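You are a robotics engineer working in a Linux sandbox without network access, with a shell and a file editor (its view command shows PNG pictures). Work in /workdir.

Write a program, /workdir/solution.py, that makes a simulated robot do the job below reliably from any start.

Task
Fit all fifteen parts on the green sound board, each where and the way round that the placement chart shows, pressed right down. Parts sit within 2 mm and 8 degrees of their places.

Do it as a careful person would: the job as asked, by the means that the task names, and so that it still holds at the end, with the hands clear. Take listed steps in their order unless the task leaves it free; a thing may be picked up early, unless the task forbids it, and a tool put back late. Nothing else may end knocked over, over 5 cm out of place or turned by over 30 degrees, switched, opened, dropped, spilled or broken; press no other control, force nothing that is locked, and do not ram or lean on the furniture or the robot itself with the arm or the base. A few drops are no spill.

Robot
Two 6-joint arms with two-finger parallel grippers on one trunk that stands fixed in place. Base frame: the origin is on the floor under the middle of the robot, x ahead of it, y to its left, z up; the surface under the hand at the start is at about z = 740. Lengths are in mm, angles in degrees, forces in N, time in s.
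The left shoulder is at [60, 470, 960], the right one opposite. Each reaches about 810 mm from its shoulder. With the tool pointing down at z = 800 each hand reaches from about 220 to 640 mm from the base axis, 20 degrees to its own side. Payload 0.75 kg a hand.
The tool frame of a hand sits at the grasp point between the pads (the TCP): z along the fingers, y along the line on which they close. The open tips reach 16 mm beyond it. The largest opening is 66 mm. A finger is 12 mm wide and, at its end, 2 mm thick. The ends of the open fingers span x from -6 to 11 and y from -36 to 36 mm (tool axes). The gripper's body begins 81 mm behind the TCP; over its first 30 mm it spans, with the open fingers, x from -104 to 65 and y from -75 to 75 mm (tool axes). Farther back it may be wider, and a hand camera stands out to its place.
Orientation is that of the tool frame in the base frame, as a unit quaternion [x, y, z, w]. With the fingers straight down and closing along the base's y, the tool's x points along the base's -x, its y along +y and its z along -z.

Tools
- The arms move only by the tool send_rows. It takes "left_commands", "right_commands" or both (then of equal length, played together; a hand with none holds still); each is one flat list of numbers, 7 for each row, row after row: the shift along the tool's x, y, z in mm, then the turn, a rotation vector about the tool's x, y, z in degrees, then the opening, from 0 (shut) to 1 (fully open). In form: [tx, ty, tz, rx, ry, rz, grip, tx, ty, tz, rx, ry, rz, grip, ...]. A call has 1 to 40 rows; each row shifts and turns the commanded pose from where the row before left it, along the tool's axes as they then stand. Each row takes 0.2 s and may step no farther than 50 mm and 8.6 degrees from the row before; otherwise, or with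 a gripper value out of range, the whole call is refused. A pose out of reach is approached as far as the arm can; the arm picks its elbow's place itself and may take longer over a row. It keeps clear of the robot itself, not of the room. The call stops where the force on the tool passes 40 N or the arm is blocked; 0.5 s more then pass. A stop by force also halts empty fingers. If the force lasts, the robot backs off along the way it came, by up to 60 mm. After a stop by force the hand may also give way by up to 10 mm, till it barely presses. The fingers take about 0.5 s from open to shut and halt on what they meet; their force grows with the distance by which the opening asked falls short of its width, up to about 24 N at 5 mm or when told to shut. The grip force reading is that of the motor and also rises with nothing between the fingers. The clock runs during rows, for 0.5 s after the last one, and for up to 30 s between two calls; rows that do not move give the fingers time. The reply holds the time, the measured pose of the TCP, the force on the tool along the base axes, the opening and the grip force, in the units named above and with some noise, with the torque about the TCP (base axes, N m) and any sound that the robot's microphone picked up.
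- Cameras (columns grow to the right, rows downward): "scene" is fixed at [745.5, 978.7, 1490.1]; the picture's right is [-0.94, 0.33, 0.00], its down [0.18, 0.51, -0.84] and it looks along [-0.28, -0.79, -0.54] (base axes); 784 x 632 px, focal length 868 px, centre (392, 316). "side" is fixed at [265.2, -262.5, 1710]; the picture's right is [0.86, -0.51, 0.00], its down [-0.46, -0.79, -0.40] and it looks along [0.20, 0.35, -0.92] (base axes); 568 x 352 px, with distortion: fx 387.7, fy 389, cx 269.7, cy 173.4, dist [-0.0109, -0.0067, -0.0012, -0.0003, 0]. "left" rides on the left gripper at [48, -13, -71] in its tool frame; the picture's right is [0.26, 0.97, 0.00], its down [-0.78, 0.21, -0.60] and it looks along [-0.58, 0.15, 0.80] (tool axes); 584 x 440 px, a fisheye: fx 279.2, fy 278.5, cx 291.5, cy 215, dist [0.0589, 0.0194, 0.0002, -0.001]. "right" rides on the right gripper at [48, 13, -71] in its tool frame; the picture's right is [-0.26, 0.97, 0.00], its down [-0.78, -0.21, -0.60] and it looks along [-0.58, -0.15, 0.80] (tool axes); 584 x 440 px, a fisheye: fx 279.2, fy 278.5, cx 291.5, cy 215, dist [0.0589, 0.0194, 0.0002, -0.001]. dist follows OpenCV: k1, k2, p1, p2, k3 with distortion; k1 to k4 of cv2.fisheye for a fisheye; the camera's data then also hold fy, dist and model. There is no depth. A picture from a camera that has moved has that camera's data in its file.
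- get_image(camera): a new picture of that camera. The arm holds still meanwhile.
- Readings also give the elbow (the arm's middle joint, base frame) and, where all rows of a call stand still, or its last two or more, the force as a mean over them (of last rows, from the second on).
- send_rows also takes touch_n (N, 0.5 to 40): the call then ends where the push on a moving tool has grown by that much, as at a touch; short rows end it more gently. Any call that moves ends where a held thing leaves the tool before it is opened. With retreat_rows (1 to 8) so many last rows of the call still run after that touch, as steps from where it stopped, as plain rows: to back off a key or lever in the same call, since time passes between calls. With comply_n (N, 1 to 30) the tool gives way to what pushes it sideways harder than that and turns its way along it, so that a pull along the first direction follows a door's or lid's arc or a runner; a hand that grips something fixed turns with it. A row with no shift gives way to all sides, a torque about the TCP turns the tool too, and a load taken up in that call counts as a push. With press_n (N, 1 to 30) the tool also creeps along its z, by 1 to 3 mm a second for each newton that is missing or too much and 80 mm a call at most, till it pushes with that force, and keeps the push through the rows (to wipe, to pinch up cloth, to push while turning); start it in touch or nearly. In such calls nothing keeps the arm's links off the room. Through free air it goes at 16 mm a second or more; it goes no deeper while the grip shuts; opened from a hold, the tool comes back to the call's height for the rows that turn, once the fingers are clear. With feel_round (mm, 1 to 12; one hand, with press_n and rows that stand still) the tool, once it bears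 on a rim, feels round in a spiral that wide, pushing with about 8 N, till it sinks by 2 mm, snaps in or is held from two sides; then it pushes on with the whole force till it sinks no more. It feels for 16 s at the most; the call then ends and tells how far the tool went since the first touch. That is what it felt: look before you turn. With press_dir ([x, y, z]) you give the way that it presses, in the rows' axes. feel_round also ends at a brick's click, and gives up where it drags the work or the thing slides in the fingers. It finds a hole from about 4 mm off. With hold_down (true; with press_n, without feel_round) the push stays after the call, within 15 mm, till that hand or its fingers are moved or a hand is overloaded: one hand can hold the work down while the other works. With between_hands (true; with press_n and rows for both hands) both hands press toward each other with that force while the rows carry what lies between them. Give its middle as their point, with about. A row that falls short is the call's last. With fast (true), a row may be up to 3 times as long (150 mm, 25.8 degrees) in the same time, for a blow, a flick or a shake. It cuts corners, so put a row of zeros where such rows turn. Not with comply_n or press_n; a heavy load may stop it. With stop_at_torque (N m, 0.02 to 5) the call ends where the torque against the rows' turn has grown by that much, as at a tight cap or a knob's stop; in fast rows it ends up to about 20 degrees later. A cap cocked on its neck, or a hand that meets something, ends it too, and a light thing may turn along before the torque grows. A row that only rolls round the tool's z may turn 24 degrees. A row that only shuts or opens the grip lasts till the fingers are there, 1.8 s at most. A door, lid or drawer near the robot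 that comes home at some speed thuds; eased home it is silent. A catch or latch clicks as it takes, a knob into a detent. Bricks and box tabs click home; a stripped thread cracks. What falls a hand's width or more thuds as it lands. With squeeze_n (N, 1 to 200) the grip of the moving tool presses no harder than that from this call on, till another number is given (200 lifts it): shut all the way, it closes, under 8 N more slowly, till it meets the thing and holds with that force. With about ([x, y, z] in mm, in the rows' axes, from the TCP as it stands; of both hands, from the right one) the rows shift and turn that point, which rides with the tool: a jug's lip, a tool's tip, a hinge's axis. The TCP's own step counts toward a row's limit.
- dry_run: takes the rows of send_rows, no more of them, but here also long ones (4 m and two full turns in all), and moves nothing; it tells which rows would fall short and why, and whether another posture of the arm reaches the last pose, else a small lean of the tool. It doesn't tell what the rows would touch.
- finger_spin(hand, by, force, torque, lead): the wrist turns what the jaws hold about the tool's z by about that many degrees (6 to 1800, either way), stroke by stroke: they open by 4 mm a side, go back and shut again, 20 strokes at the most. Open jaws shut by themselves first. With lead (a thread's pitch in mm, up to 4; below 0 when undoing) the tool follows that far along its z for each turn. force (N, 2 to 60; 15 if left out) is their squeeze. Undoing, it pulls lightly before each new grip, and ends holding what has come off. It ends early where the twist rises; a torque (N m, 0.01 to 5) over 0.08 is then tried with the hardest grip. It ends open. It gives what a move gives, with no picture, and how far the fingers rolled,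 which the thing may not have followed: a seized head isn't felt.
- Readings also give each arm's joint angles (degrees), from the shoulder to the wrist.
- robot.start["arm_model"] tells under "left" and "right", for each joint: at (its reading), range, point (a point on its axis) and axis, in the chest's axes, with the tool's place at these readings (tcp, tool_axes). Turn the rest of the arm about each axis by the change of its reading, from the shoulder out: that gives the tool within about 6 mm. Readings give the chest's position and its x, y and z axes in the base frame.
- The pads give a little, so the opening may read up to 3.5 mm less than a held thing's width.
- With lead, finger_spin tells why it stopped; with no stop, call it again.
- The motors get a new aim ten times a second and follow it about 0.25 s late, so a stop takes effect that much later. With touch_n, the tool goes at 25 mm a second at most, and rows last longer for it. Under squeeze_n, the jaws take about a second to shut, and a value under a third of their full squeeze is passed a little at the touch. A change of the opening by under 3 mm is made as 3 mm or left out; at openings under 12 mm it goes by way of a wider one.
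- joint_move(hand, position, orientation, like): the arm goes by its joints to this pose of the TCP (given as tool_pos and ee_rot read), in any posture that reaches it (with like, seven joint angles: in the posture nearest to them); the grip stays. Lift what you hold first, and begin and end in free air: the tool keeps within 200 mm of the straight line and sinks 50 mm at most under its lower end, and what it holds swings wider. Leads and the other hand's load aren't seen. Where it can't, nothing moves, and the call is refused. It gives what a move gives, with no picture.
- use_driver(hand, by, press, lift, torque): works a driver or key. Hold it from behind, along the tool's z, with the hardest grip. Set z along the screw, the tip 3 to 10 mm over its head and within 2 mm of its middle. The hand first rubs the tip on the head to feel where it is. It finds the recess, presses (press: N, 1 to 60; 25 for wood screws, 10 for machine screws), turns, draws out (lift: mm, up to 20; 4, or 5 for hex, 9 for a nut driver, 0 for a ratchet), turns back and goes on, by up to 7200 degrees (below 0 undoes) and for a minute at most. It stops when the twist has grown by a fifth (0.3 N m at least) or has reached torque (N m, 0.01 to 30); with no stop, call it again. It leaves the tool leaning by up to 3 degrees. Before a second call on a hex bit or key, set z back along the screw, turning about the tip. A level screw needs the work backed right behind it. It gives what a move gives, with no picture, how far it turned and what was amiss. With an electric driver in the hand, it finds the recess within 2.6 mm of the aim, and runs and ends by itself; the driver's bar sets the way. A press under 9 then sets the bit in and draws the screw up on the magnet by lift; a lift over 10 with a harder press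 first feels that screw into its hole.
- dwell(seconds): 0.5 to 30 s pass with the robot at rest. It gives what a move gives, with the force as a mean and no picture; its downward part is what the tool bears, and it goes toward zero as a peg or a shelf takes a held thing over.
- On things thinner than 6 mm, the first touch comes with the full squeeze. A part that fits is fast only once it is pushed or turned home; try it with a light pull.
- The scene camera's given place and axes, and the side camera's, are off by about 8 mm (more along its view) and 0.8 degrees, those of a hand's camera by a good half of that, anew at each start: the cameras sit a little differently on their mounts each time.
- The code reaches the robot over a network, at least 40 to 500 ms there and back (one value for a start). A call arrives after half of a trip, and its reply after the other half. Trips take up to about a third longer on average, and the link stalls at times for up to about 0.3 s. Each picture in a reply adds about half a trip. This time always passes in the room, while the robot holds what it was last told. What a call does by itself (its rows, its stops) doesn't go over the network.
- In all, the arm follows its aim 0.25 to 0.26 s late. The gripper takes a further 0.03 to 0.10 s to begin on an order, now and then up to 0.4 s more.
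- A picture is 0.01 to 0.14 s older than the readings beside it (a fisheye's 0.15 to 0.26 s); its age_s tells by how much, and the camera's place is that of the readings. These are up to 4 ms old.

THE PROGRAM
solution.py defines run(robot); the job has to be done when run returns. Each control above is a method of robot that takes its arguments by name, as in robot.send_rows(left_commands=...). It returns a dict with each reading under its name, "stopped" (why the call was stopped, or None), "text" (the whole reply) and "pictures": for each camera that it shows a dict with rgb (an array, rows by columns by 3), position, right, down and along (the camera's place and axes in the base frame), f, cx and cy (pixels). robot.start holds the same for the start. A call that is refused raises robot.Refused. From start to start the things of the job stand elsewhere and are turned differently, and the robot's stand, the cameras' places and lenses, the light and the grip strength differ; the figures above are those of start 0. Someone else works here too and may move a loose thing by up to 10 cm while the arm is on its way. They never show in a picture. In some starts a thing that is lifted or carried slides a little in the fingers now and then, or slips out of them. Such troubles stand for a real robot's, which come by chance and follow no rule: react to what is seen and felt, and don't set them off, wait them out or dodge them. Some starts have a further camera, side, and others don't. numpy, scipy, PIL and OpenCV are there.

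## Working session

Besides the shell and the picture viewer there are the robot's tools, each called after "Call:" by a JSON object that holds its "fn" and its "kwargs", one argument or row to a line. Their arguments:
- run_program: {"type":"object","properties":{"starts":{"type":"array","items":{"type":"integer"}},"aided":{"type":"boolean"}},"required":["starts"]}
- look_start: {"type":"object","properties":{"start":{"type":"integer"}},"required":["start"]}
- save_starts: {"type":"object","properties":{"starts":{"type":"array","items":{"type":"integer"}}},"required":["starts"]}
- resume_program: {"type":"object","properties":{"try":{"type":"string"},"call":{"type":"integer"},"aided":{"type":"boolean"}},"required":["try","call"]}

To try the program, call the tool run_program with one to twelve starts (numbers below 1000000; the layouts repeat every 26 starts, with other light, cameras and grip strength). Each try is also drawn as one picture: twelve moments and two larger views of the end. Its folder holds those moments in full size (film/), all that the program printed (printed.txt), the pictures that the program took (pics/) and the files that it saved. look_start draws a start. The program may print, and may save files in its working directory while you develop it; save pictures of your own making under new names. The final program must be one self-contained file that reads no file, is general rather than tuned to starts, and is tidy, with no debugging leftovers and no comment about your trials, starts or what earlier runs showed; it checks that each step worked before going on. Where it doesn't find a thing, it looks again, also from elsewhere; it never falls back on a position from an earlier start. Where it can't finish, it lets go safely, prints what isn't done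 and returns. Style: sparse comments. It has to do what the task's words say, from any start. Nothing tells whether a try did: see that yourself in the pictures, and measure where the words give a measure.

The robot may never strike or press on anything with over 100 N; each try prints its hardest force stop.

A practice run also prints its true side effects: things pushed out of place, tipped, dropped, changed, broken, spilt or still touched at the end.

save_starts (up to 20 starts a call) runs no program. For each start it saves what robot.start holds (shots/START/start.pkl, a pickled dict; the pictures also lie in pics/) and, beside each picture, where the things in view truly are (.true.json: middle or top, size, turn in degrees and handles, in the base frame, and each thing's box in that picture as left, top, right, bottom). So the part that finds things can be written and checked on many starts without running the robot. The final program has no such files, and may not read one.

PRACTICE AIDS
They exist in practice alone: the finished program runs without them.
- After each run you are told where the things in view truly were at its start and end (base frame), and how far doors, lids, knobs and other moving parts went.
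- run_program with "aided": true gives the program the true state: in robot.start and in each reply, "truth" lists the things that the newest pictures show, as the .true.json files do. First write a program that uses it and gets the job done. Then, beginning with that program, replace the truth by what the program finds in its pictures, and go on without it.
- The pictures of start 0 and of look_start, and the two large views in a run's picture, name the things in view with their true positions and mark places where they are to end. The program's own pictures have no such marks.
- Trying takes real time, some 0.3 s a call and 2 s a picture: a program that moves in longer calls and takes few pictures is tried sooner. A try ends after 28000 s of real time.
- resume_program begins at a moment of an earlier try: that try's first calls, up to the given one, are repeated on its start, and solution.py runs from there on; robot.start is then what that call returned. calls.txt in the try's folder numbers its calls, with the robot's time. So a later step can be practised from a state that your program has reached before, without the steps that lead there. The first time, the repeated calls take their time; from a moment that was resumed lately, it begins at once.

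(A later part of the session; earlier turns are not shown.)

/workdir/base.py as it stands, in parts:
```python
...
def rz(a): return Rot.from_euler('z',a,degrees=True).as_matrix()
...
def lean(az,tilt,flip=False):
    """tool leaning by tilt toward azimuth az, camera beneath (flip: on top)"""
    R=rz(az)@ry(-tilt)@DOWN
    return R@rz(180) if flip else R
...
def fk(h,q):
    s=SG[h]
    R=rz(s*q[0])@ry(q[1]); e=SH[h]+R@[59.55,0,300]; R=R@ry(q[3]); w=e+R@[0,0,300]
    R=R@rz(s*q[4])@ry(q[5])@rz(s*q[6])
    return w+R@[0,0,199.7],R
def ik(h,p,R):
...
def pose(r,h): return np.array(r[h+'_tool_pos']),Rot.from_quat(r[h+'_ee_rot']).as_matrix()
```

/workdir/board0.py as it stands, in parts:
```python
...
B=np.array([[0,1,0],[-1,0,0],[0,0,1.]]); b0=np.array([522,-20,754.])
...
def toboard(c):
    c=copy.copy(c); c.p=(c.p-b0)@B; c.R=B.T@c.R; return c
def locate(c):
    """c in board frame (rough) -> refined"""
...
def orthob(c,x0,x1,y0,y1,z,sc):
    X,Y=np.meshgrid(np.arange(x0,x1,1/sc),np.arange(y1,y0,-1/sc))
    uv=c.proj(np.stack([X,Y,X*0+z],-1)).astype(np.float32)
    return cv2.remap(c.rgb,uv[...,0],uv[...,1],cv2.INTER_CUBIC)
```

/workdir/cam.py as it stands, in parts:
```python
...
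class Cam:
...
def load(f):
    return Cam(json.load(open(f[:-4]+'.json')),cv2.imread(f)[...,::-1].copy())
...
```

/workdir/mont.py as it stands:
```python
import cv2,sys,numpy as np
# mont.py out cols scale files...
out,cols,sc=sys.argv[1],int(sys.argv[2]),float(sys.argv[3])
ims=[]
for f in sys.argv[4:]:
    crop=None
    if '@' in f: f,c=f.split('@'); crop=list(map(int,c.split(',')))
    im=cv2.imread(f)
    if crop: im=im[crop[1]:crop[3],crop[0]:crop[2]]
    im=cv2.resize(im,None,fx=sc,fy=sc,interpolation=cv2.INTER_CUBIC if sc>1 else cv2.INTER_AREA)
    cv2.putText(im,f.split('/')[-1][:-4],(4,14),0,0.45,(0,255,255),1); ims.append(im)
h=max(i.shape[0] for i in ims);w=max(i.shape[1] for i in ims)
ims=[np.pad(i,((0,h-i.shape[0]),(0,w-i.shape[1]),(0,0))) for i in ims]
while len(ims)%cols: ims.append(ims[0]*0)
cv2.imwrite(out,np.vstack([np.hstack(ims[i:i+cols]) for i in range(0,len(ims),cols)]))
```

View /workdir/pics/m.png

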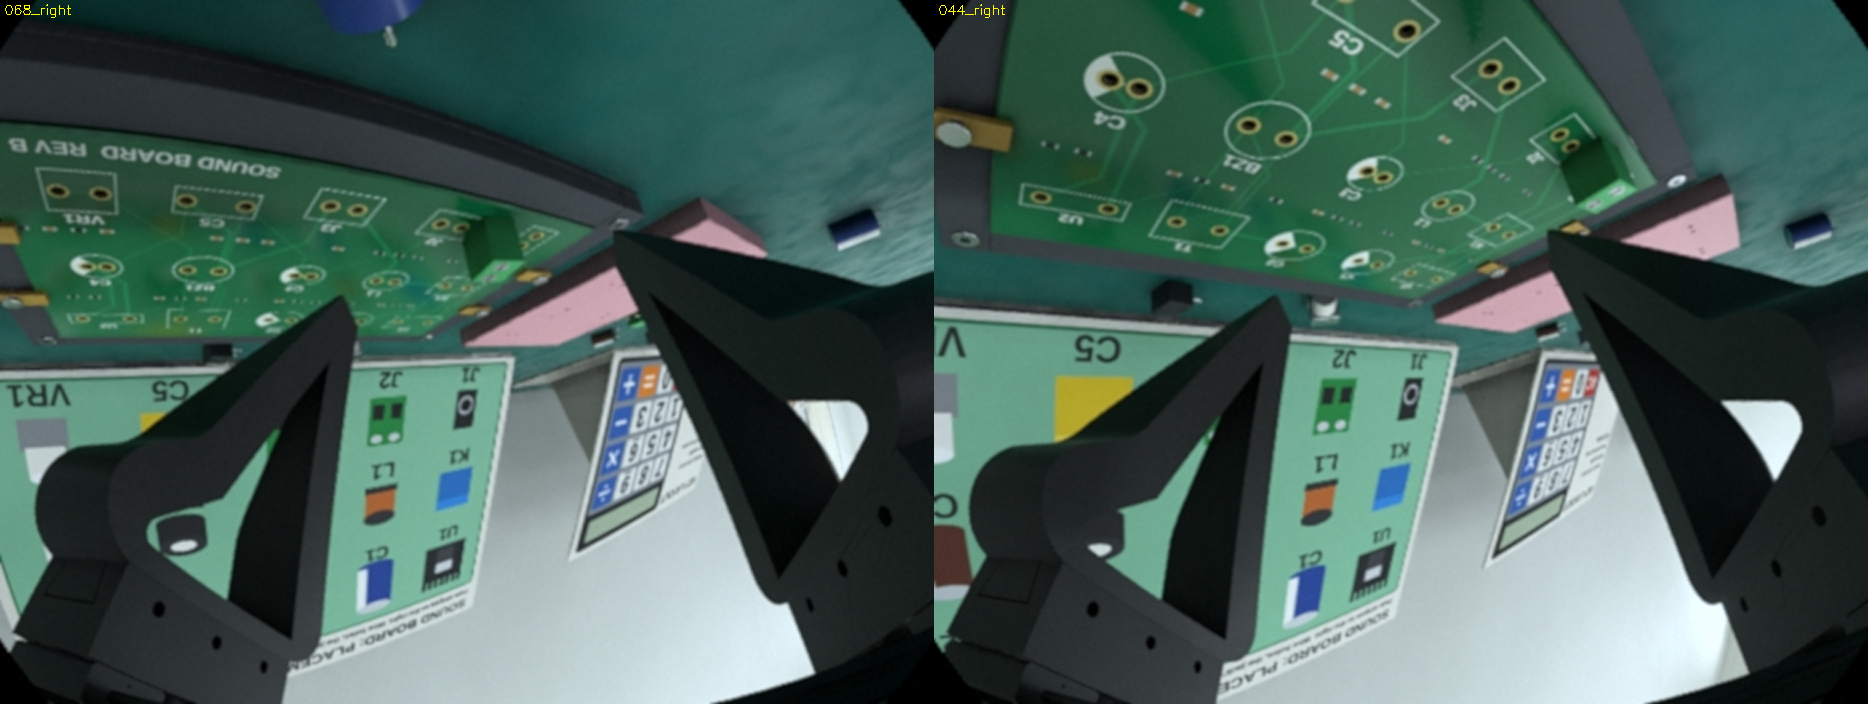

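```bash
cd /workdir; cat > mot0.py <<'E'
class Arm:
    def __init__(s,robot,h):
        s.robot=robot;s.h=h;s.take(robot.start);s.cp,s.cR=s.p.copy(),s.R.copy();s.g=1.0
    def take(s,r):
        h=s.h;s.r=r;s.p,s.R=pose(r,h);s.q=np.array(r[h+'_joint angles']);s.w=r[h+'_width'];s.f=np.array(r[h+'_contact_force'])
    def play(s,poses,grip=None,**kw):
        if grip is not None:s.g=grip
        rows=[];p,R=s.cp,s.cR
        for p1,R1 in poses:
            d=R.T@(p1-p);w=np.degrees(Rot.from_matrix(R.T@R1).as_rotvec())
            rows.append([*d,*w,s.g]);p,R=p1,R1
        for i in range(0,len(rows),40):
            r=s.robot.send_rows(**{s.h+'_commands':[float(v) for row in rows[i:i+40] for v in row]},**kw);s.take(r)
            if r['stopped']:
                print('STOP',r['stopped']);s.cp,s.cR=s.p.copy(),s.R.copy();return r
        s.cp,s.cR=p,R
        return r
    def line(s,p1,R1=None,step=35,p0=None,R0=None):
        p0=s.cp if p0 is None else p0;R0=s.cR if R0 is None else R0
        R1=R0 if R1 is None else R1;p1=np.array(p1,float)
        w=Rot.from_matrix(R0.T@R1).as_rotvec()
        n=int(max(np.linalg.norm(p1-p0)/step,np.degrees(np.linalg.norm(w))/8,0))+1
        return [(p0+(p1-p0)*k/n,R0@Rot.from_rotvec(w*k/n).as_matrix()) for k in range(1,n+1)]
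    def go(s,p,R=None,step=35,**kw): return s.play(s.line(p,R,step),**kw)
    def jgo(s,p,R):
        q0=ik(s.h,s.cp,s.cR);q1=ik(s.h,p,R);n=int(abs(q1-q0).max()/5)+2
        P=[fk(s.h,q0+(q1-q0)*k/n) for k in range(1,n+1)]
        out=[];a,A=s.cp,s.cR
        for b,Bm in P: out+=s.line(b,Bm,45,a,A);a,A=b,Bm
        return s.play(out)
    def err(s,p,R): return p-s.p,Rot.from_matrix(R@s.R.T).as_rotvec()
    def settle(s,p,R,n=3,tol=0.7):
        for i in range(n):
            d,w=s.err(p,R)
            if np.linalg.norm(d)<tol and np.linalg.norm(w)<0.01:break
            s.go(s.cp+d,Rot.from_rotvec(w).as_matrix()@s.cR)
    def grip(s,g,**kw): return s.play([(s.cp,s.cR)],grip=g,**kw)
    def look(s):
        r=s.robot.get_image(camera=s.h);s.truth=r.get('truth');return Cam(r['pictures'][s.h])
E
cat > e3.py <<'E'
def run(robot):
    A=Arm(robot,'right');L=Arm(robot,'left')
    def tb(r,near):
        T=[t for t in r.get('truth',[]) if t['name']=='terminal block']
        return min([(np.linalg.norm(np.array(t['centre'])-near),t['centre'],t['yaw'],t['tilt']) for t in T])[1:] if T else None
    def st(tag,look=False):
        if look: A.look()
        print(tag,'cmd',A.cp.round(1),'at',A.p,'f',A.f,'w',A.w,tb({'truth':A.truth} if look else A.r,A.p),A.r.get('sound',''))
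    c=np.array([473,27,765.]); R=lean(12,35)
    A.jgo(c+[-30,0,100],R); A.grip(.45)
    A.go(c+[0,0,45]);A.settle(c+[0,0,45],R)
    c0=toboard(A.look());c1,n,e=locate(c0);print(n,e,c1.p-c0.p)
    # true tool pose from the board
    Rc=B@c1.R@c0.R.T@B.T; tp=b0+B@c1.p+Rc@(A.p-(b0+B@c0.p)); off=tp-A.p; print('tool offset',off,np.degrees(Rot.from_matrix(Rc).as_rotvec()))
    R2=Rc.T@R
    tip=R@[2.5,0,10]
    goal=c-tip-off
    A.go(goal+[0,0,15]+A.cp-A.p,R2);A.settle(goal+[0,0,15],R2);st('pre',1)
    A.go(A.cp+[0,0,-15],step=8);A.settle(goal,R2);st('at',1)
    A.grip(0);print(A.r['text']);st('shut',1)
    for k in range(5): A.go(A.cp+[0,0,5]);st('up')
    st('held',1)
    A.go(A.cp+[20,-50,0]);st('moved',1)
    for k in range(14):
        A.go(A.cp+[0,0,-3]);st('down',k%3==2)
    print(A.r['text'])
    A.grip(.45);st('open',1)
    A.go(A.cp+[0,0,50]);st('off',1)
E
cat base.py cam.py <(tail -n +2 board0.py) mot0.py e3.py > solution.py
```

```text
(no output)
```

Call:
{"fn": "run_program", "kwargs": {
  "starts": [0],
  "aided": true
}}

```text
start 0: the program ran to its end; ended at 36 s after 49 calls; force stops 1, the hardest at 40 N; side effects: none; picture: runs/007_start0/film.png
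truly, at the start (base frame, mm): buzzer middle [490.0, 264.0, 749.0], turned -2.0 degrees; power jack middle [636.0, -32.0, 745.0], turned 77.0 degrees; relay middle [332.0, -81.0, 748.0], turned 80.0 degrees; terminal block middle [557.0, 265.0, 746.0], turned 180.0 degrees; terminal block middle [473.0, 27.0, 758.0], turned -168.0 degrees; film capacitor middle [650.0, -228.0, 744.0], turned 150.0 degrees; choke coil middle [400.0, -265.0, 747.0], turned 159.0 degrees; volume control middle [622.0, 41.0, 747.0], turned -57.0 degrees; audio transformer middle [397.0, -166.0, 749.0], turned 146.0 degrees; small capacitor middle [606.0, 288.0, 746.0], turned 165.0 degrees; small capacitor middle [588.0, -306.0, 746.0], turned 51.0 degrees; voice module middle [588.0, -235.0, 762.0], turned -90.0 degrees; large capacitor middle [377.0, 263.0, 749.0], turned 170.0 degrees; large capacitor middle [410.0, -49.0, 749.0], turned -45.0 degrees; amplifier module middle [340.0, -32.0, 747.0], turned -64.0 degrees; minus key middle [456.0, 400.0, 755.0], turned -109.0 degrees
truly, at the end (base frame, mm): buzzer middle [490.0, 264.0, 749.0], turned -2.0 degrees; power jack middle [636.0, -32.0, 745.0], turned 77.0 degrees; relay middle [332.0, -81.0, 748.0], turned 80.0 degrees; terminal block middle [557.0, 265.0, 746.0], turned 180.0 degrees; terminal block middle [473.0, 27.0, 758.0], turned -169.0 degrees; film capacitor middle [650.0, -228.0, 744.0], turned 150.0 degrees; choke coil middle [400.0, -265.0, 747.0], turned 159.0 degrees; volume control middle [622.0, 41.0, 747.0], turned -57.0 degrees; audio transformer middle [397.0, -166.0, 749.0], turned 146.0 degrees; small capacitor middle [606.0, 288.0, 746.0], turned 165.0 degrees; small capacitor middle [588.0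, -306.0, 746.0], turned 51.0 degrees; voice module middle [588.0, -235.0, 762.0], turned -90.0 degrees; large capacitor middle [377.0, 263.0, 749.0], turned 170.0 degrees; large capacitor middle [410.0, -49.0, 749.0], turned -45.0 degrees; amplifier module middle [340.0, -32.0, 747.0], turned -64.0 degrees; pink parts tray middle [522.0, 170.0, 746.0], turned -90.0 degrees
.8  23.2 774.8] f [-14.6 -14.9  13. ] w 11.5 ([473.0, 27.0, 758.0], -168.0, 0) 
down cmd [472.3  22.5 768.2] at [476.1  23.4 773.6] f [-2.3 -8.6  3.6] w 11.5 ([473.0, 27.0, 758.0], -168.0, 0) 
down cmd [472.3  22.5 765.2] at [477.1  23.7 772.6] f [ -8.7 -10.9  10.6] w 11.2 ([473.0, 27.0, 758.0], -168.0, 0) 
down cmd [472.3  22.5 762.2] at [478.1  23.9 771.7] f [-12.7 -16.8  15.4] w 11.5 ([473.0, 27.0, 758.0], -168.0, 0) 
down cmd [472.3  22.5 759.2] at [479.1  24.2 771.6] f [-6.2 -9.4  8.8] w 11.5 ([473.0, 27.0, 758.0], -168.0, 0) 
down cmd [472.3  22.5 756.2] at [480.6  24.4 771.8] f [-11.4 -13.7  17.7] w 11.5 ([473.0, 27.0, 758.0], -168.0, 0) 
down cmd [472.3  22.5 753.2] at [482.   24.6 771.7] f [ -7.7 -11.   14.3] w 11.5 ([473.0, 27.0, 758.0], -168.0, 0) 
down cmd [472.3  22.5 750.2] at [483.8  25.2 771.6] f [-10.8 -14.2  20. ] w 11.5 ([473.0, 27.0, 758.0], -168.0, 0) 
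down cmd [472.3  22.5 747.2] at [486.4  25.5 771.7] f [ -9.9 -13.9  19.8] w 11.2 ([473.0, 27.0, 758.0], -168.0, 0) 
down cmd [472.3  22.5 744.2] at [488.3  26.  771.7] f [-10.5 -17.8  22.7] w 11.2 ([473.0, 27.0, 758.0], -168.0, 0) 
down cmd [472.3  22.5 741.2] at [489.6  26.1 771.8] f [-10.7 -15.5  24.3] w 11.2 ([473.0, 27.0, 758.0], -169.0, 0) 
down cmd [472.3  22.5 738.2] at [491.9  26.6 771.7] f [ -9.3 -16.3  24.3] w 9.4 ([473.0, 27.0, 758.0], -169.0, 0) 
down cmd [472.3  22.5 735.2] at [493.5  27.  771.8] f [-12.  -17.6  26.4] w 8.8 ([473.0, 27.0, 758.0], -169.0, 0) 
time_s: 33.3
left_tool_pos: [383.9, 282.6, 1070.3]
left_ee_rot: [0.002, 1.0, 0.004, -0.006]
left_contact_force: [-0.3, 0.6, 1.1]
left_moment: [-0.03, 0.01, -0.01]
left_width: 66.1
left_finger_force: 0.0
left_joint angles: [30.1, 3.5, 0.0, 83.8, 0.0, 93.6, 29.8]
left_elbow: [127.0, 431.0, 1255.9]
right_tool_pos: [493.5, 27.0, 771.8]
right_ee_rot: [-0.11, 0.94, 0.019, 0.322]
right_contact_force: [-12.0, -17.6, 26.4]
right_moment: [-0.29, 0.28, -0.09]
right_width: 8.8
right_finger_force: 24.1
right_joint angles: [56.6, 62.3, 0.0, 50.7, -38.1, 46.0, 65.2]
right_elbow: [220.9, -225.0, 1047.1]
right joints allow a turn about the tool's z of: [110.0, -240.0]
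chest position: [-0.4, -0.2, 960.1]
chest axes: [[1.0, 0.0, 0.0006], [0.0, 1.0, 0.0003], [-0.0006, -0.0003, 1.0]]
stops so far: 1, the hardest at 40 N
open cmd [472.3  22.5 735.2] at [490.8  35.9 772.3] f [-4.1 -4.8 20.4] w 29.7 ([473.0, 27.0, 758.0], -169.0, 0) 
off cmd [472.3  22.5 785.2] at [478.   20.9 771.6] f [ 6.5 10.3 -5.3] w 29.7 ([473.0, 27.0, 758.0], -169.0, 0)
```

```bash
cd /workdir; grep -v "^left\|^chest\|^right_\|^time" runs/007_start0/printed.txt | head -18 | cut -c1-200; P=runs/007_start0/pics;  python3 mont.py pics/m.png 3 1 $(ls $P/*right.png | grep -v 000_ | sed -n 2,7p)
```

```text
18 0.07526118440911748 [  4.14811894 -10.0061256    5.58063771]
tool offset [-10.59449306  -2.01775037   4.4483205 ] [3.37868505 1.04505685 0.21058405]
pre cmd [479.6  28.8 784.5] at [479.1  30.2 784.9] f [1.8 3.1 0.4] w 30.1 ([473.0, 27.0, 758.0], -168.0, 0) 
at cmd [483.8  21.5 762.4] at [478.9  30.6 771.9] f [-2.8 -1.6  6.8] w 29.7 ([473.0, 27.0, 758.0], -168.0, 0) 
right joints allow a turn about the tool's z of: [110.0, -240.0]
shut cmd [483.8  21.5 762.4] at [483.   25.  772.1] f [-5.2 -4.2  9.8] w 11.2 ([473.0, 27.0, 758.0], -168.0, 0) 
up cmd [483.8  21.5 767.4] at [483.4  24.9 772.1] f [-4.9 -3.  11.7] w 11.2 ([473.0, 27.0, 758.0], -169.0, 0) 
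up cmd [483.8  21.5 772.4] at [483.1  24.7 772.2] f [ 6.5  9.7 -1.7] w 11.2 ([473.0, 27.0, 758.0], -169.0, 0) 
up cmd [483.8  21.5 777.4] at [482.5  24.5 772.2] f [ 7.7 12.7 -1.5] w 11.2 ([473.0, 27.0, 758.0], -169.0, 0) 
up cmd [483.8  21.5 782.4] at [481.3  24.2 772.5] f [-0.1  4.5 -0.1] w 11.5 ([473.0, 27.0, 758.0], -168.0, 0) 
up cmd [483.8  21.5 787.4] at [479.8  24.  773. ] f [ 17.6  20.1 -16.5] w 11.5 ([473.0, 27.0, 758.0], -168.0, 0) 
held cmd [483.8  21.5 787.4] at [479.8  24.  773. ] f [ 17.6  20.1 -16.5] w 11.5 ([473.0, 27.0, 758.0], -169.0, 0) 
STOP stopped in row 2 (right hand): the force on the tool passed its limit at 40 N (the readings are from after the stop); the commanded pose is now the measured one
moved cmd [472.3  22.5 777.2] at [472.3  22.5 777.2] f [-16.5 -18.2   9.5] w 11.2 ([473.0, 27.0, 758.0], -168.0, 0) 
down cmd [472.3  22.5 774.2] at [473.7  23.2 775.8] f [-17.5 -19.2  11.3] w 11.5 ([473.0, 27.0, 758.0], -168.0, 0) 
down cmd [472.3  22.5 771.2] at [474.8  23.2 774.8] f [-14.6 -14.9  13. ] w 11.5 ([473.0, 27.0, 758.0], -168.0, 0) 
down cmd [472.3  22.5 768.2] at [476.1  23.4 773.6] f [-2.3 -8.6  3.6] w 11.5 ([473.0, 27.0, 758.0], -168.0, 0) 
down cmd [472.3  22.5 765.2] at [477.1  23.7 772.6] f [ -8.7 -10.9  10.6] w 11.2 ([473.0, 27.0, 758.0], -168.0, 0) 
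```

View /workdir/pics/m.png

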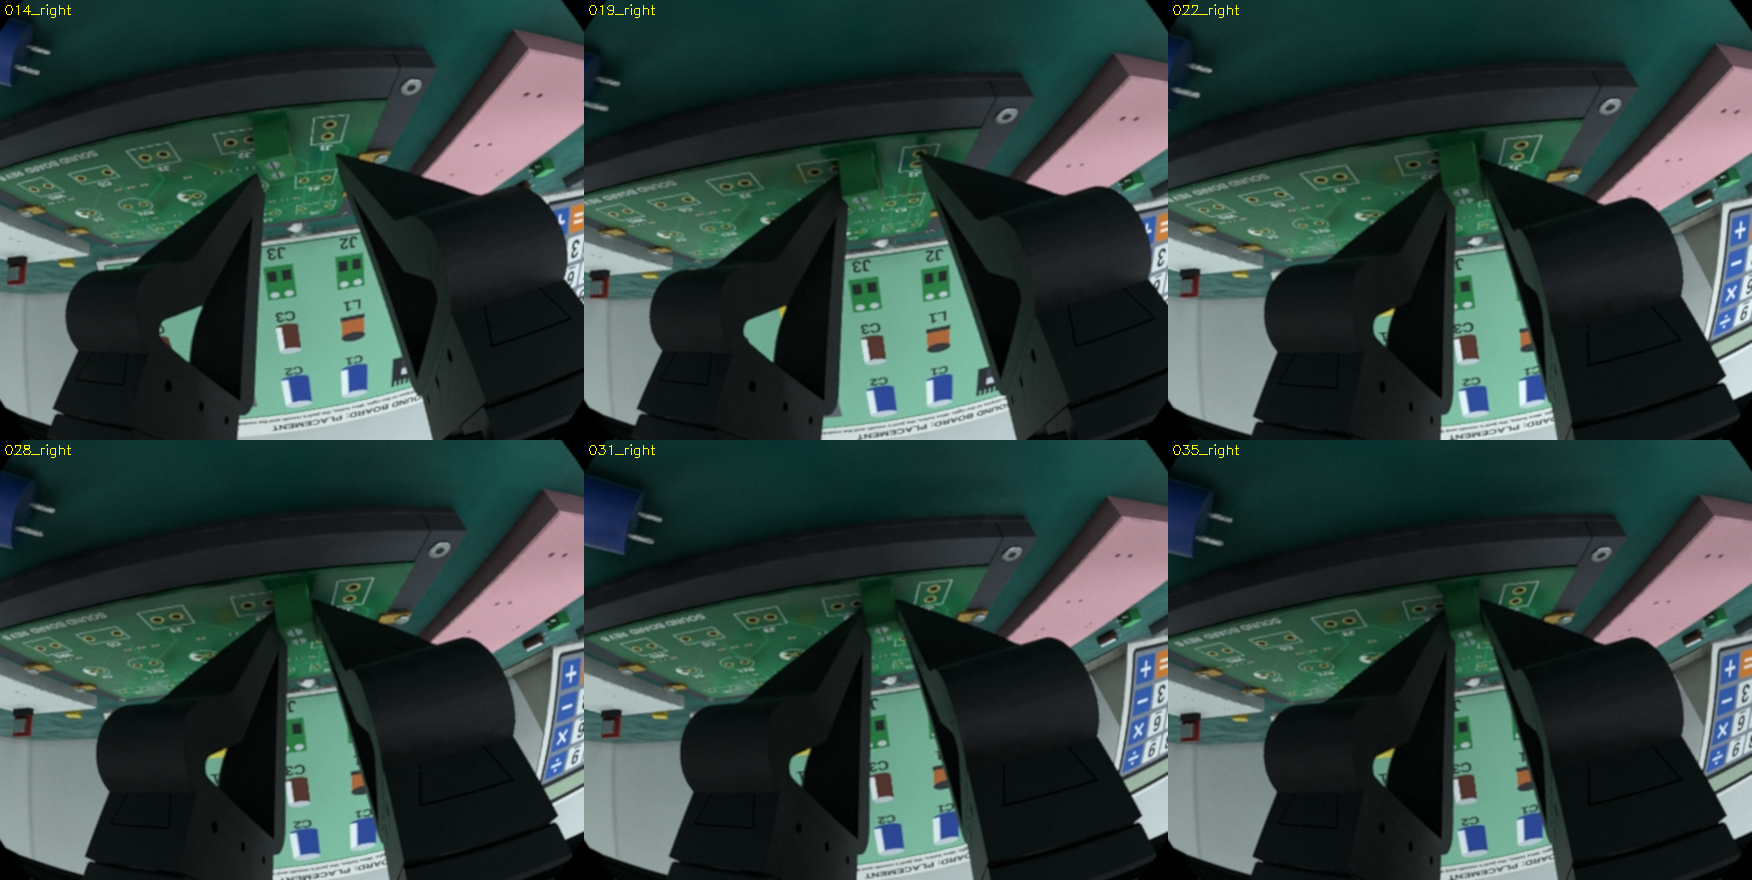

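```bash
cd /workdir; python3 - <<'E'
s=open('e3.py').read()
i=s.index("    A.go(goal+[0,0,15]")
s=s[:i]+'''    goal=goal+[1,-3,2]
    A.go(goal+[0,0,15]+A.cp-A.p,R2);A.settle(goal+[0,0,15],R2);st('pre')
    A.go(A.cp+[0,0,-15],step=8);st('at')
    A.grip(0);st('shut',1)
    z0=A.p[2]
    for k in range(16):
        r=A.go(A.cp+[0,0,4]);st('up',k%4==3)
        if r['stopped'] or A.p[2]>z0+15: break
    print(A.r['text'][-300:])
    st('held',1)
    if A.p[2]<z0+10:
        for rep in range(3):
            p=A.p+[0,0,20];R0=A.R
            P=[]
            for k in range(3):
                for ax in ([5,0,0],[0,0,0],[-5,0,0],[0,0,0],[0,5,0],[0,0,0],[0,-5,0],[0,0,0]) if rep<2 else ([0,0,6],[0,0,12],[0,0,6],[0,0,0],[0,0,-6],[0,0,-12],[0,0,-6],[0,0,0]):
                    P.append((p,Rot.from_rotvec(np.radians(ax)).as_matrix()@R0))
            A.play(A.line(p,R0)+P);st('rock',1)
            if A.p[2]>z0+10:break
    A.grip(.45);st('open',1)
'''
open('e3.py','w').write(s)
E
cat base.py cam.py <(tail -n +2 board0.py) mot0.py e3.py > solution.py
```

```text
(no output)
```

Call:
{"fn": "run_program", "kwargs": {
  "starts": [0],
  "aided": true
}}

```text
start 0: the program ran to its end; ended at 27 s after 34 calls; force stops 0; side effects: none; picture: runs/008_start0/film.png
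truly, at the start (base frame, mm): buzzer middle [490.0, 264.0, 749.0], turned -2.0 degrees; power jack middle [636.0, -32.0, 745.0], turned 77.0 degrees; relay middle [332.0, -81.0, 748.0], turned 80.0 degrees; terminal block middle [557.0, 265.0, 746.0], turned 180.0 degrees; terminal block middle [473.0, 27.0, 758.0], turned -168.0 degrees; film capacitor middle [650.0, -228.0, 744.0], turned 150.0 degrees; choke coil middle [400.0, -265.0, 747.0], turned 159.0 degrees; volume control middle [622.0, 41.0, 747.0], turned -57.0 degrees; audio transformer middle [397.0, -166.0, 749.0], turned 146.0 degrees; small capacitor middle [606.0, 288.0, 746.0], turned 165.0 degrees; small capacitor middle [588.0, -306.0, 746.0], turned 51.0 degrees; voice module middle [588.0, -235.0, 762.0], turned -90.0 degrees; large capacitor middle [377.0, 263.0, 749.0], turned 170.0 degrees; large capacitor middle [410.0, -49.0, 749.0], turned -45.0 degrees; amplifier module middle [340.0, -32.0, 747.0], turned -64.0 degrees; minus key middle [456.0, 400.0, 755.0], turned -109.0 degrees
truly, at the end (base frame, mm): buzzer middle [490.0, 264.0, 749.0], turned -2.0 degrees; power jack middle [636.0, -32.0, 745.0], turned 77.0 degrees; relay middle [332.0, -81.0, 748.0], turned 80.0 degrees; terminal block middle [557.0, 265.0, 746.0], turned 180.0 degrees; terminal block middle [473.0, 27.0, 758.0], turned -168.0 degrees; film capacitor middle [650.0, -228.0, 744.0], turned 150.0 degrees; choke coil middle [400.0, -265.0, 747.0], turned 159.0 degrees; volume control middle [622.0, 41.0, 747.0], turned -57.0 degrees; audio transformer middle [397.0, -166.0, 749.0], turned 146.0 degrees; small capacitor middle [606.0, 288.0, 746.0], turned 165.0 degrees; small capacitor middle [588.0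, -306.0, 746.0], turned 51.0 degrees; voice module middle [588.0, -235.0, 762.0], turned -90.0 degrees; large capacitor middle [377.0, 263.0, 749.0], turned 170.0 degrees; large capacitor middle [410.0, -49.0, 749.0], turned -45.0 degrees; amplifier module middle [340.0, -32.0, 747.0], turned -64.0 degrees; pink parts tray middle [522.0, 170.0, 746.0], turned -90.0 degrees
9 787.6] f [0.8 0.8 0.5] w 30.1 ([473.0, 27.0, 758.0], -168.0, 0) 
at cmd [479.2  25.5 770. ] at [481.   26.  775.7] f [-0.6  0.7  1.9] w 30.1 ([473.0, 27.0, 758.0], -168.0, 0) 
shut cmd [479.2  25.5 770. ] at [481.4  24.6 774.8] f [ -8.4 -10.2  10.5] w 11.2 ([473.0, 27.0, 758.0], -168.0, 0) 
up cmd [479.2  25.5 774. ] at [481.4  24.6 774.4] f [ 3.7 -0.3 -5.8] w 11.2 ([473.0, 27.0, 758.0], -168.0, 0) 
up cmd [479.2  25.5 778. ] at [481.3  24.4 774.1] f [ 6.   6.4 -6.1] w 11.2 ([473.0, 27.0, 758.0], -168.0, 0) 
up cmd [479.2  25.5 782. ] at [480.8  24.2 774.2] f [-2.4  0.2  4. ] w 11.2 ([473.0, 27.0, 758.0], -168.0, 0) 
up cmd [479.2  25.5 786. ] at [480.1  24.  774.3] f [ 6.1 10.8 -4.2] w 11.5 ([473.0, 27.0, 758.0], -168.0, 0) 
up cmd [479.2  25.5 790. ] at [478.9  23.9 774.9] f [-0.6  2.7 -0.7] w 11.5 ([473.0, 27.0, 758.0], -168.0, 0) 
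up cmd [479.2  25.5 794. ] at [478.1  23.5 775.7] f [ 15.3  19.8 -13.2] w 11.2 ([473.0, 27.0, 758.0], -168.0, 0) 
up cmd [479.2  25.5 798. ] at [476.8  23.3 776.6] f [ 15.6  18.5 -18.3] w 11.5 ([473.0, 27.0, 758.0], -168.0, 0) 
up cmd [479.2  25.5 802. ] at [475.6  23.4 777.2] f [ 3.1  6.4 -7.3] w 11.5 ([473.0, 27.0, 758.0], -168.0, 0) 
up cmd [479.2  25.5 806. ] at [474.3  22.9 778.6] f [ 18.6  24.7 -20.8] w 11.2 ([473.0, 27.0, 758.0], -168.0, 0) 
up cmd [479.2  25.5 810. ] at [473.5  23.  779.9] f [ 14.9  17.9 -19.2] w 11.2 ([473.0, 27.0, 758.0], -168.0, 0) 
up cmd [479.2  25.5 814. ] at [472.6  22.8 781.2] f [ 12.4  16.6 -15. ] w 11.5 ([473.0, 27.0, 758.0], -168.0, 0) 
up cmd [479.2  25.5 818. ] at [471.5  22.6 782.7] f [ 4.7 12.2 -6.2] w 11.2 ([473.0, 27.0, 758.0], -168.0, 0) 
up cmd [479.2  25.5 822. ] at [470.4  22.5 784.6] f [ 14.6  19.  -17.4] w 11.2 ([473.0, 27.0, 758.0], -168.0, 0) 
STOP stopped in row 1 (right hand): the held thing left the tool; the commanded pose is now the measured one
up cmd [476.1  23.9 810.3] at [476.1  23.9 810.3] f [-0.6 -0.2 -0.1] w 0.0 ([473.0, 27.0, 758.0], -168.0, 0) 
ht_elbow: [212.0, -227.9, 1068.0]
right joints allow a turn about the tool's z of: [110.0, -230.0]
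chest position: [0.1, 0.1, 960.1]
chest axes: [[1.0, 0.0, 0.0], [0.0, 1.0, 0.0], [0.0, 0.0, 1.0]]
stopped in row 1 (right hand): the held thing left the tool; the commanded pose is now the measured one
held cmd [476.1  23.9 810.3] at [476.1  23.9 810.3] f [-0.6 -0.2 -0.1] w 0.0 ([473.0, 27.0, 758.0], -168.0, 0) 
open cmd [476.1  23.9 810.3] at [476.1  23.9 810.3] f [ 0.1 -0.5 -0.3] w 30.1 ([473.0, 27.0, 758.0], -168.0, 0)
```

```bash
cd /workdir; cat > t1.py <<'E'
from board0 import *
def grid(im,x0,y1,sc):
    im=np.ascontiguousarray(im)
    for x in range(-300,300,10):
        u=int((x-x0)*sc); cv2.line(im,(u,0),(u,8 if x%50 else 20),(255,255,0)); cv2.line(im,(u,len(im)),(u,len(im)-8),(255,255,0))
        if x%50==0: cv2.putText(im,str(x),(u+2,30),0,.4,(255,255,0))
        v=int((y1-x)*sc); cv2.line(im,(0,v),(8 if x%50 else 20,v),(255,255,0))
        if x%50==0: cv2.putText(im,str(x),(22,v),0,.4,(255,255,0))
    return im
cs=[locate(toboard(load(f)))[0] for f in('runs/005_start0/pics/024_right.png','runs/005_start0/pics/002_right.png','runs/006_start0/pics/061_right.png')]
a=grid(orthob(cs[0],-160,160,-90,90,0,5),-160,90,5)
b=grid(orthob(cs[2],-80,-20,-80,-20,16,8),-80,-20,8)
b2=grid(orthob(cs[0],-80,-20,-80,-20,16,8),-80,-20,8)
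b3=grid(orthob(cs[1],-80,-20,-80,-20,16,8),-80,-20,8)
cv2.imwrite('pics/m.png',np.vstack([a,np.pad(np.hstack([b,b2,b3]),((0,0),(0,160),(0,0)))])[...,::-1])
E
python3 t1.py
```

```text
(no output)
```

View /workdir/pics/m.png

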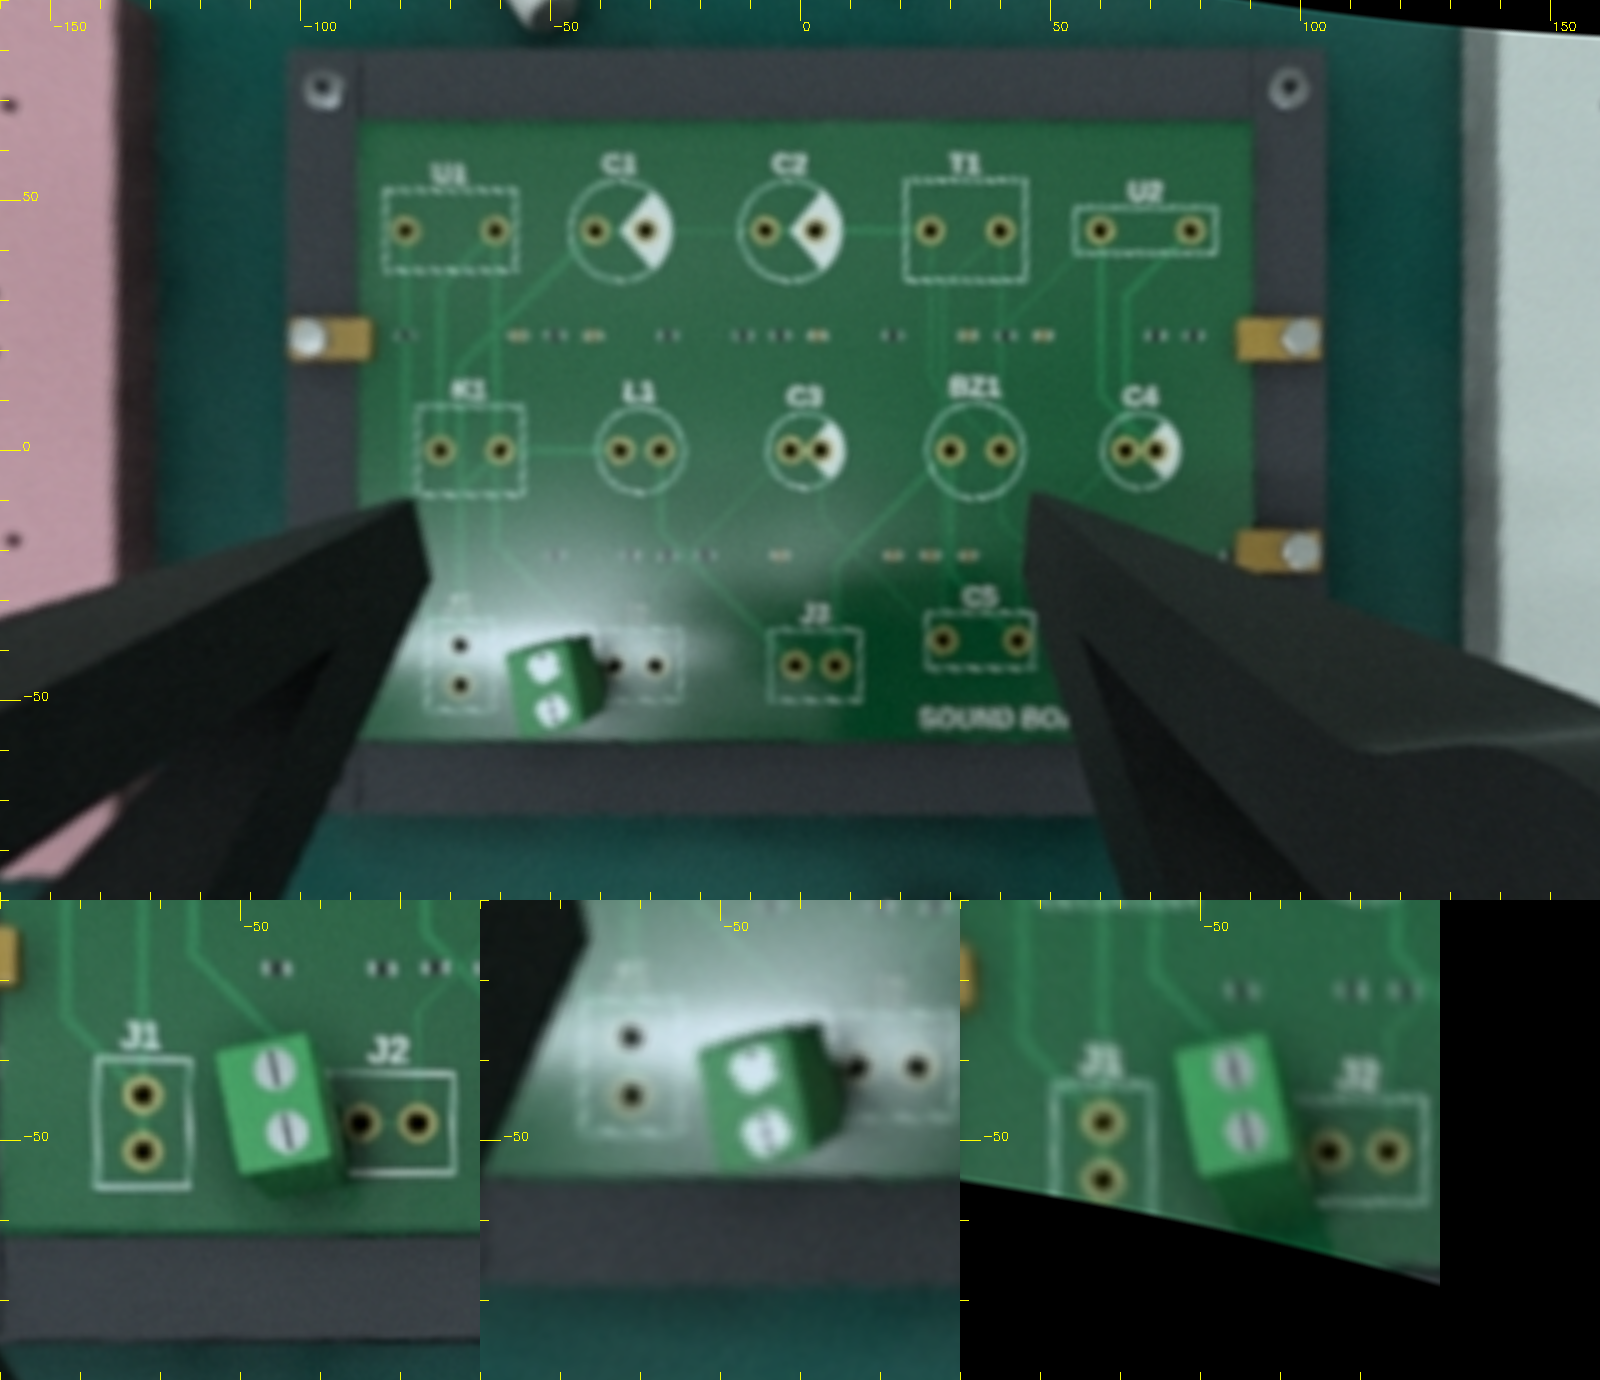

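```bash
cd /workdir; sed -i "s/^SLOT=.*/SLOT={'U1':(-71,40,18),'C1':(-37,40,10),'C2':(-3,40,10),'T1':(32,40,14),'U2':(68,40,18),'K1':(-67,-4,12),'L1':(-33,-4,8),'C3':(0,-4,6),'BZ1':(34,-4,10),'C4':(67,-4,6),'J1':(-69,-47,8),'J2':(-34,-47,8),'J3':(2,-47,8),'C5':(35,-42,15),'VR1':(68,-42,10)}/" board0.py
cat > e4.py <<'E'
def run(robot):
    A=Arm(robot,'right')
    name='voice module'
    def T():
        t=[t for t in (A.truth or []) if t['name']==name]
        return t[0] if t else None
    def st(tag,look=False):
        if look: A.look()
        t=T() if look else None
        print(tag,'cmd',A.cp.round(1),'at',A.p,'f',A.f,'w',A.w,(t['centre'],t['yaw'],t['tilt']) if t else '',[l for l in A.r['text'].split('\n') if 'sound' in l or 'click' in l or 'hear' in l])
    R=lean(0,35)
    A.jgo([520,-88,850],R); A.grip(.65)
    A.go([540,-88,815]);A.settle(np.array([540,-88,815]),R)
    c0=toboard(A.look());c1,n,e=locate(c0);print(n,e,c1.p-c0.p)
    Rc=B@c1.R@c0.R.T@B.T; tp=b0+B@c1.p+Rc@(A.p-(b0+B@c0.p)); off=tp-A.p; print('tool offset',off,np.degrees(Rot.from_matrix(Rc).as_rotvec()))
    off=off+[5,1,-2]
    R2=Rc.T@R
    c=np.array([588,-235,769.]); goal=c-R@[2.5,0,9]-off
    A.go(goal+[0,0,45],R2);A.go(goal+[0,0,25]);A.settle(goal+[0,0,25],R2);st('pre',1)
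    A.go(A.cp+[0,0,-25],step=8);A.settle(goal,R2,2);st('at',1)
    A.grip(0);st('shut',1)
    for k in range(6): A.go(A.cp+[0,0,4]);st('up')
    A.go(A.cp+[0,0,20]);st('held',1)
    slot=np.array([562,-88,764.])
    def hover(tg):
        for k in range(3):
            t=T(); d=tg+[0,0,11]-t['centre']
            if k and np.abs(d).max()<0.6 and abs(t['yaw']+90)<1.5:break
            Rg=rz(-90-t['yaw'])@A.R;g=A.p+d
            A.go(A.cp+d,rz(-90-t['yaw'])@A.cR);A.settle(g,Rg,4,0.5);st('hover',1)
    A.go(A.cp+[-26,147,0]);st('over',1)
    for o in ([-15,0,0],[3,0,0],[0,2,0],[0,0,0]):
        print('--- offset',o)
        hover(slot+o);p0=A.cp.copy()
        for k in range(7):
            A.go(A.cp+[0,0,-4],step=3);st('down',k%2==0)
        A.go(p0+[0,0,8],step=6);st('back',1)
E
cat base.py cam.py <(tail -n +2 board0.py) mot0.py e4.py > solution.py
```

```text
(no output)
```

Call:
{"fn": "run_program", "kwargs": {
  "starts": [0],
  "aided": true
}}

```text
start 0: the program ran to its end; ended at 106 s after 144 calls; force stops 0; side effects: sb u2 is still touched; picture: runs/009_start0/film.png
truly, at the start (base frame, mm): buzzer middle [490.0, 264.0, 749.0], turned -2.0 degrees; power jack middle [636.0, -32.0, 745.0], turned 77.0 degrees; relay middle [332.0, -81.0, 748.0], turned 80.0 degrees; terminal block middle [557.0, 265.0, 746.0], turned 180.0 degrees; terminal block middle [473.0, 27.0, 758.0], turned -168.0 degrees; film capacitor middle [650.0, -228.0, 744.0], turned 150.0 degrees; choke coil middle [400.0, -265.0, 747.0], turned 159.0 degrees; volume control middle [622.0, 41.0, 747.0], turned -57.0 degrees; audio transformer middle [397.0, -166.0, 749.0], turned 146.0 degrees; small capacitor middle [606.0, 288.0, 746.0], turned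 165.0 degrees; small capacitor middle [588.0, -306.0, 746.0], turned 51.0 degrees; voice module middle [588.0, -235.0, 762.0], turned -90.0 degrees; large capacitor middle [377.0, 263.0, 749.0], turned 170.0 degrees; large capacitor middle [410.0, -49.0, 749.0], turned -45.0 degrees; amplifier module middle [340.0, -32.0, 747.0], turned -64.0 degrees; minus key middle [456.0, 400.0, 755.0], turned -109.0 degrees
truly, at the end (base frame, mm): buzzer middle [490.0, 264.0, 749.0], turned -2.0 degrees; power jack middle [636.0, -32.0, 745.0], turned 77.0 degrees; relay middle [332.0, -81.0, 748.0], turned 80.0 degrees; terminal block middle [557.0, 265.0, 746.0], turned 180.0 degrees; terminal block middle [473.0, 27.0, 758.0], turned -168.0 degrees; film capacitor middle [650.0, -228.0, 744.0], turned 150.0 degrees; choke coil middle [400.0, -265.0, 747.0], turned 159.0 degrees; volume control middle [622.0, 41.0, 747.0], turned -57.0 degrees; audio transformer middle [397.0, -166.0, 749.0], turned 146.0 degrees; small capacitor middle [606.0, 288.0, 746.0], turned 165.0 degrees; small capacitor middle [588.0, -306.0, 746.0], turned 51.0 degrees; voice module middle [557.0, -91.0, 768.0], turned -89.0 degrees; large capacitor middle [377.0, 263.0, 749.0], turned 170.0 degrees; large capacitor middle [410.0, -49.0, 749.0], turned -45.0 degrees; amplifier module middle [340.0, -32.0, 747.0], turned -64.0 degrees; white parts tray middle [521.0, -210.0, 746.0], turned -90.0 degrees
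576.3 -88.7 776.1] at [575.5 -86.5 785. ] f [-6.1 -4.1  7.8] w 24.8 ([568.0, -85.0, 771.0], -90.0, 5) []
back cmd [576.3 -88.7 812.1] at [572.3 -89.2 797.4] f [ 6.9  8.3 -4.4] w 24.8 ([565.0, -87.0, 783.0], -90.0, 10) []
--- offset [0, 2, 0]
hover cmd [570.9 -86.3 788.3] at [570.6 -87.4 792.6] f [-2.8 -2.9  2. ] w 24.8 ([563.0, -86.0, 778.0], -90.0, 10) []
hover cmd [571.6 -86.  791.4] at [566.1 -87.  785.4] f [-3.  -4.3 -0.7] w 24.8 ([559.0, -85.0, 771.0], -90.0, 10) []
hover cmd [573.7 -88.4 795.3] at [569.1 -88.  789.3] f [-3.5 -3.1 -0.6] w 24.8 ([562.0, -86.0, 775.0], -90.0, 11) []
down cmd [573.7 -88.4 791.3] at [569.9 -88.1 789.6] f [-1.4 -1.1  1.3] w 24.8 ([562.0, -86.0, 775.0], -90.0, 11) []
down cmd [573.7 -88.4 787.3] at [569.9 -87.8 788.3] f [-5.8 -5.7  2.4] w 24.8  []
down cmd [573.7 -88.4 783.3] at [570.1 -87.9 785.1] f [-4.3 -5.   2.3] w 24.8 ([563.0, -86.0, 771.0], -90.0, 10) []
down cmd [573.7 -88.4 779.3] at [571.3 -87.1 785.1] f [-4.  -3.4  4.7] w 24.8  []
down cmd [573.7 -88.4 775.3] at [571.9 -86.8 784.8] f [-7.6 -7.9  9.3] w 24.8 ([564.0, -85.0, 770.0], -90.0, 12) []
down cmd [573.7 -88.4 771.3] at [574.7 -86.8 783.5] f [-7.4 -6.   9.4] w 24.8  []
down cmd [573.7 -88.4 767.3] at [576.7 -87.1 782.4] f [-5.2 -4.6 10.3] w 24.8 ([568.0, -85.0, 769.0], -90.0, 25) []
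back cmd [573.7 -88.4 803.3] at [570.5 -90.3 788.4] f [ 7.9  7.7 -4. ] w 24.8 ([562.0, -89.0, 775.0], -89.0, 27) []
--- offset [0, 0, 0]
hover cmd [574.2 -92.6 784.9] at [570.8 -91.1 787.1] f [-5.9 -6.   2.3] w 24.8 ([562.0, -89.0, 773.0], -90.0, 28) []
hover cmd [571.1 -89.9 786.6] at [571.3 -89.4 788.9] f [-0.6 -1.   1.6] w 24.8 ([562.0, -88.0, 775.0], -90.0, 27) []
down cmd [571.1 -89.9 782.6] at [570.3 -88.9 787.4] f [-1.2 -2.1  2.5] w 24.8 ([561.0, -87.0, 774.0], -90.0, 27) []
down cmd [571.1 -89.9 778.6] at [569.8 -89.1 782.4] f [-2.6 -1.4  2.4] w 24.8  []
down cmd [571.1 -89.9 774.6] at [570.5 -88.5 782.5] f [-5.1 -4.7  7. ] w 24.8 ([561.0, -87.0, 769.0], -90.0, 27) []
down cmd [571.1 -89.9 770.6] at [572.1 -88.5 781.3] f [-4.3 -4.8  6.6] w 24.8  []
down cmd [571.1 -89.9 766.6] at [573.5 -88.7 780.2] f [-5.2 -5.5  9.6] w 24.8 ([564.0, -87.0, 768.0], -90.0, 37) []
down cmd [571.1 -89.9 762.6] at [575.5 -89.  778.1] f [-3.6 -5.4 10.8] w 24.8  []
down cmd [571.1 -89.9 758.6] at [576.6 -89.1 776.3] f [-1.7 -3.6 10.3] w 24.8 ([567.0, -87.0, 765.0], -89.0, 48) []
back cmd [571.1 -89.9 794.6] at [567.5 -92.7 778.7] f [ 7.2  7.4 -4.4] w 24.8 ([557.0, -91.0, 768.0], -89.0, 51) []
```

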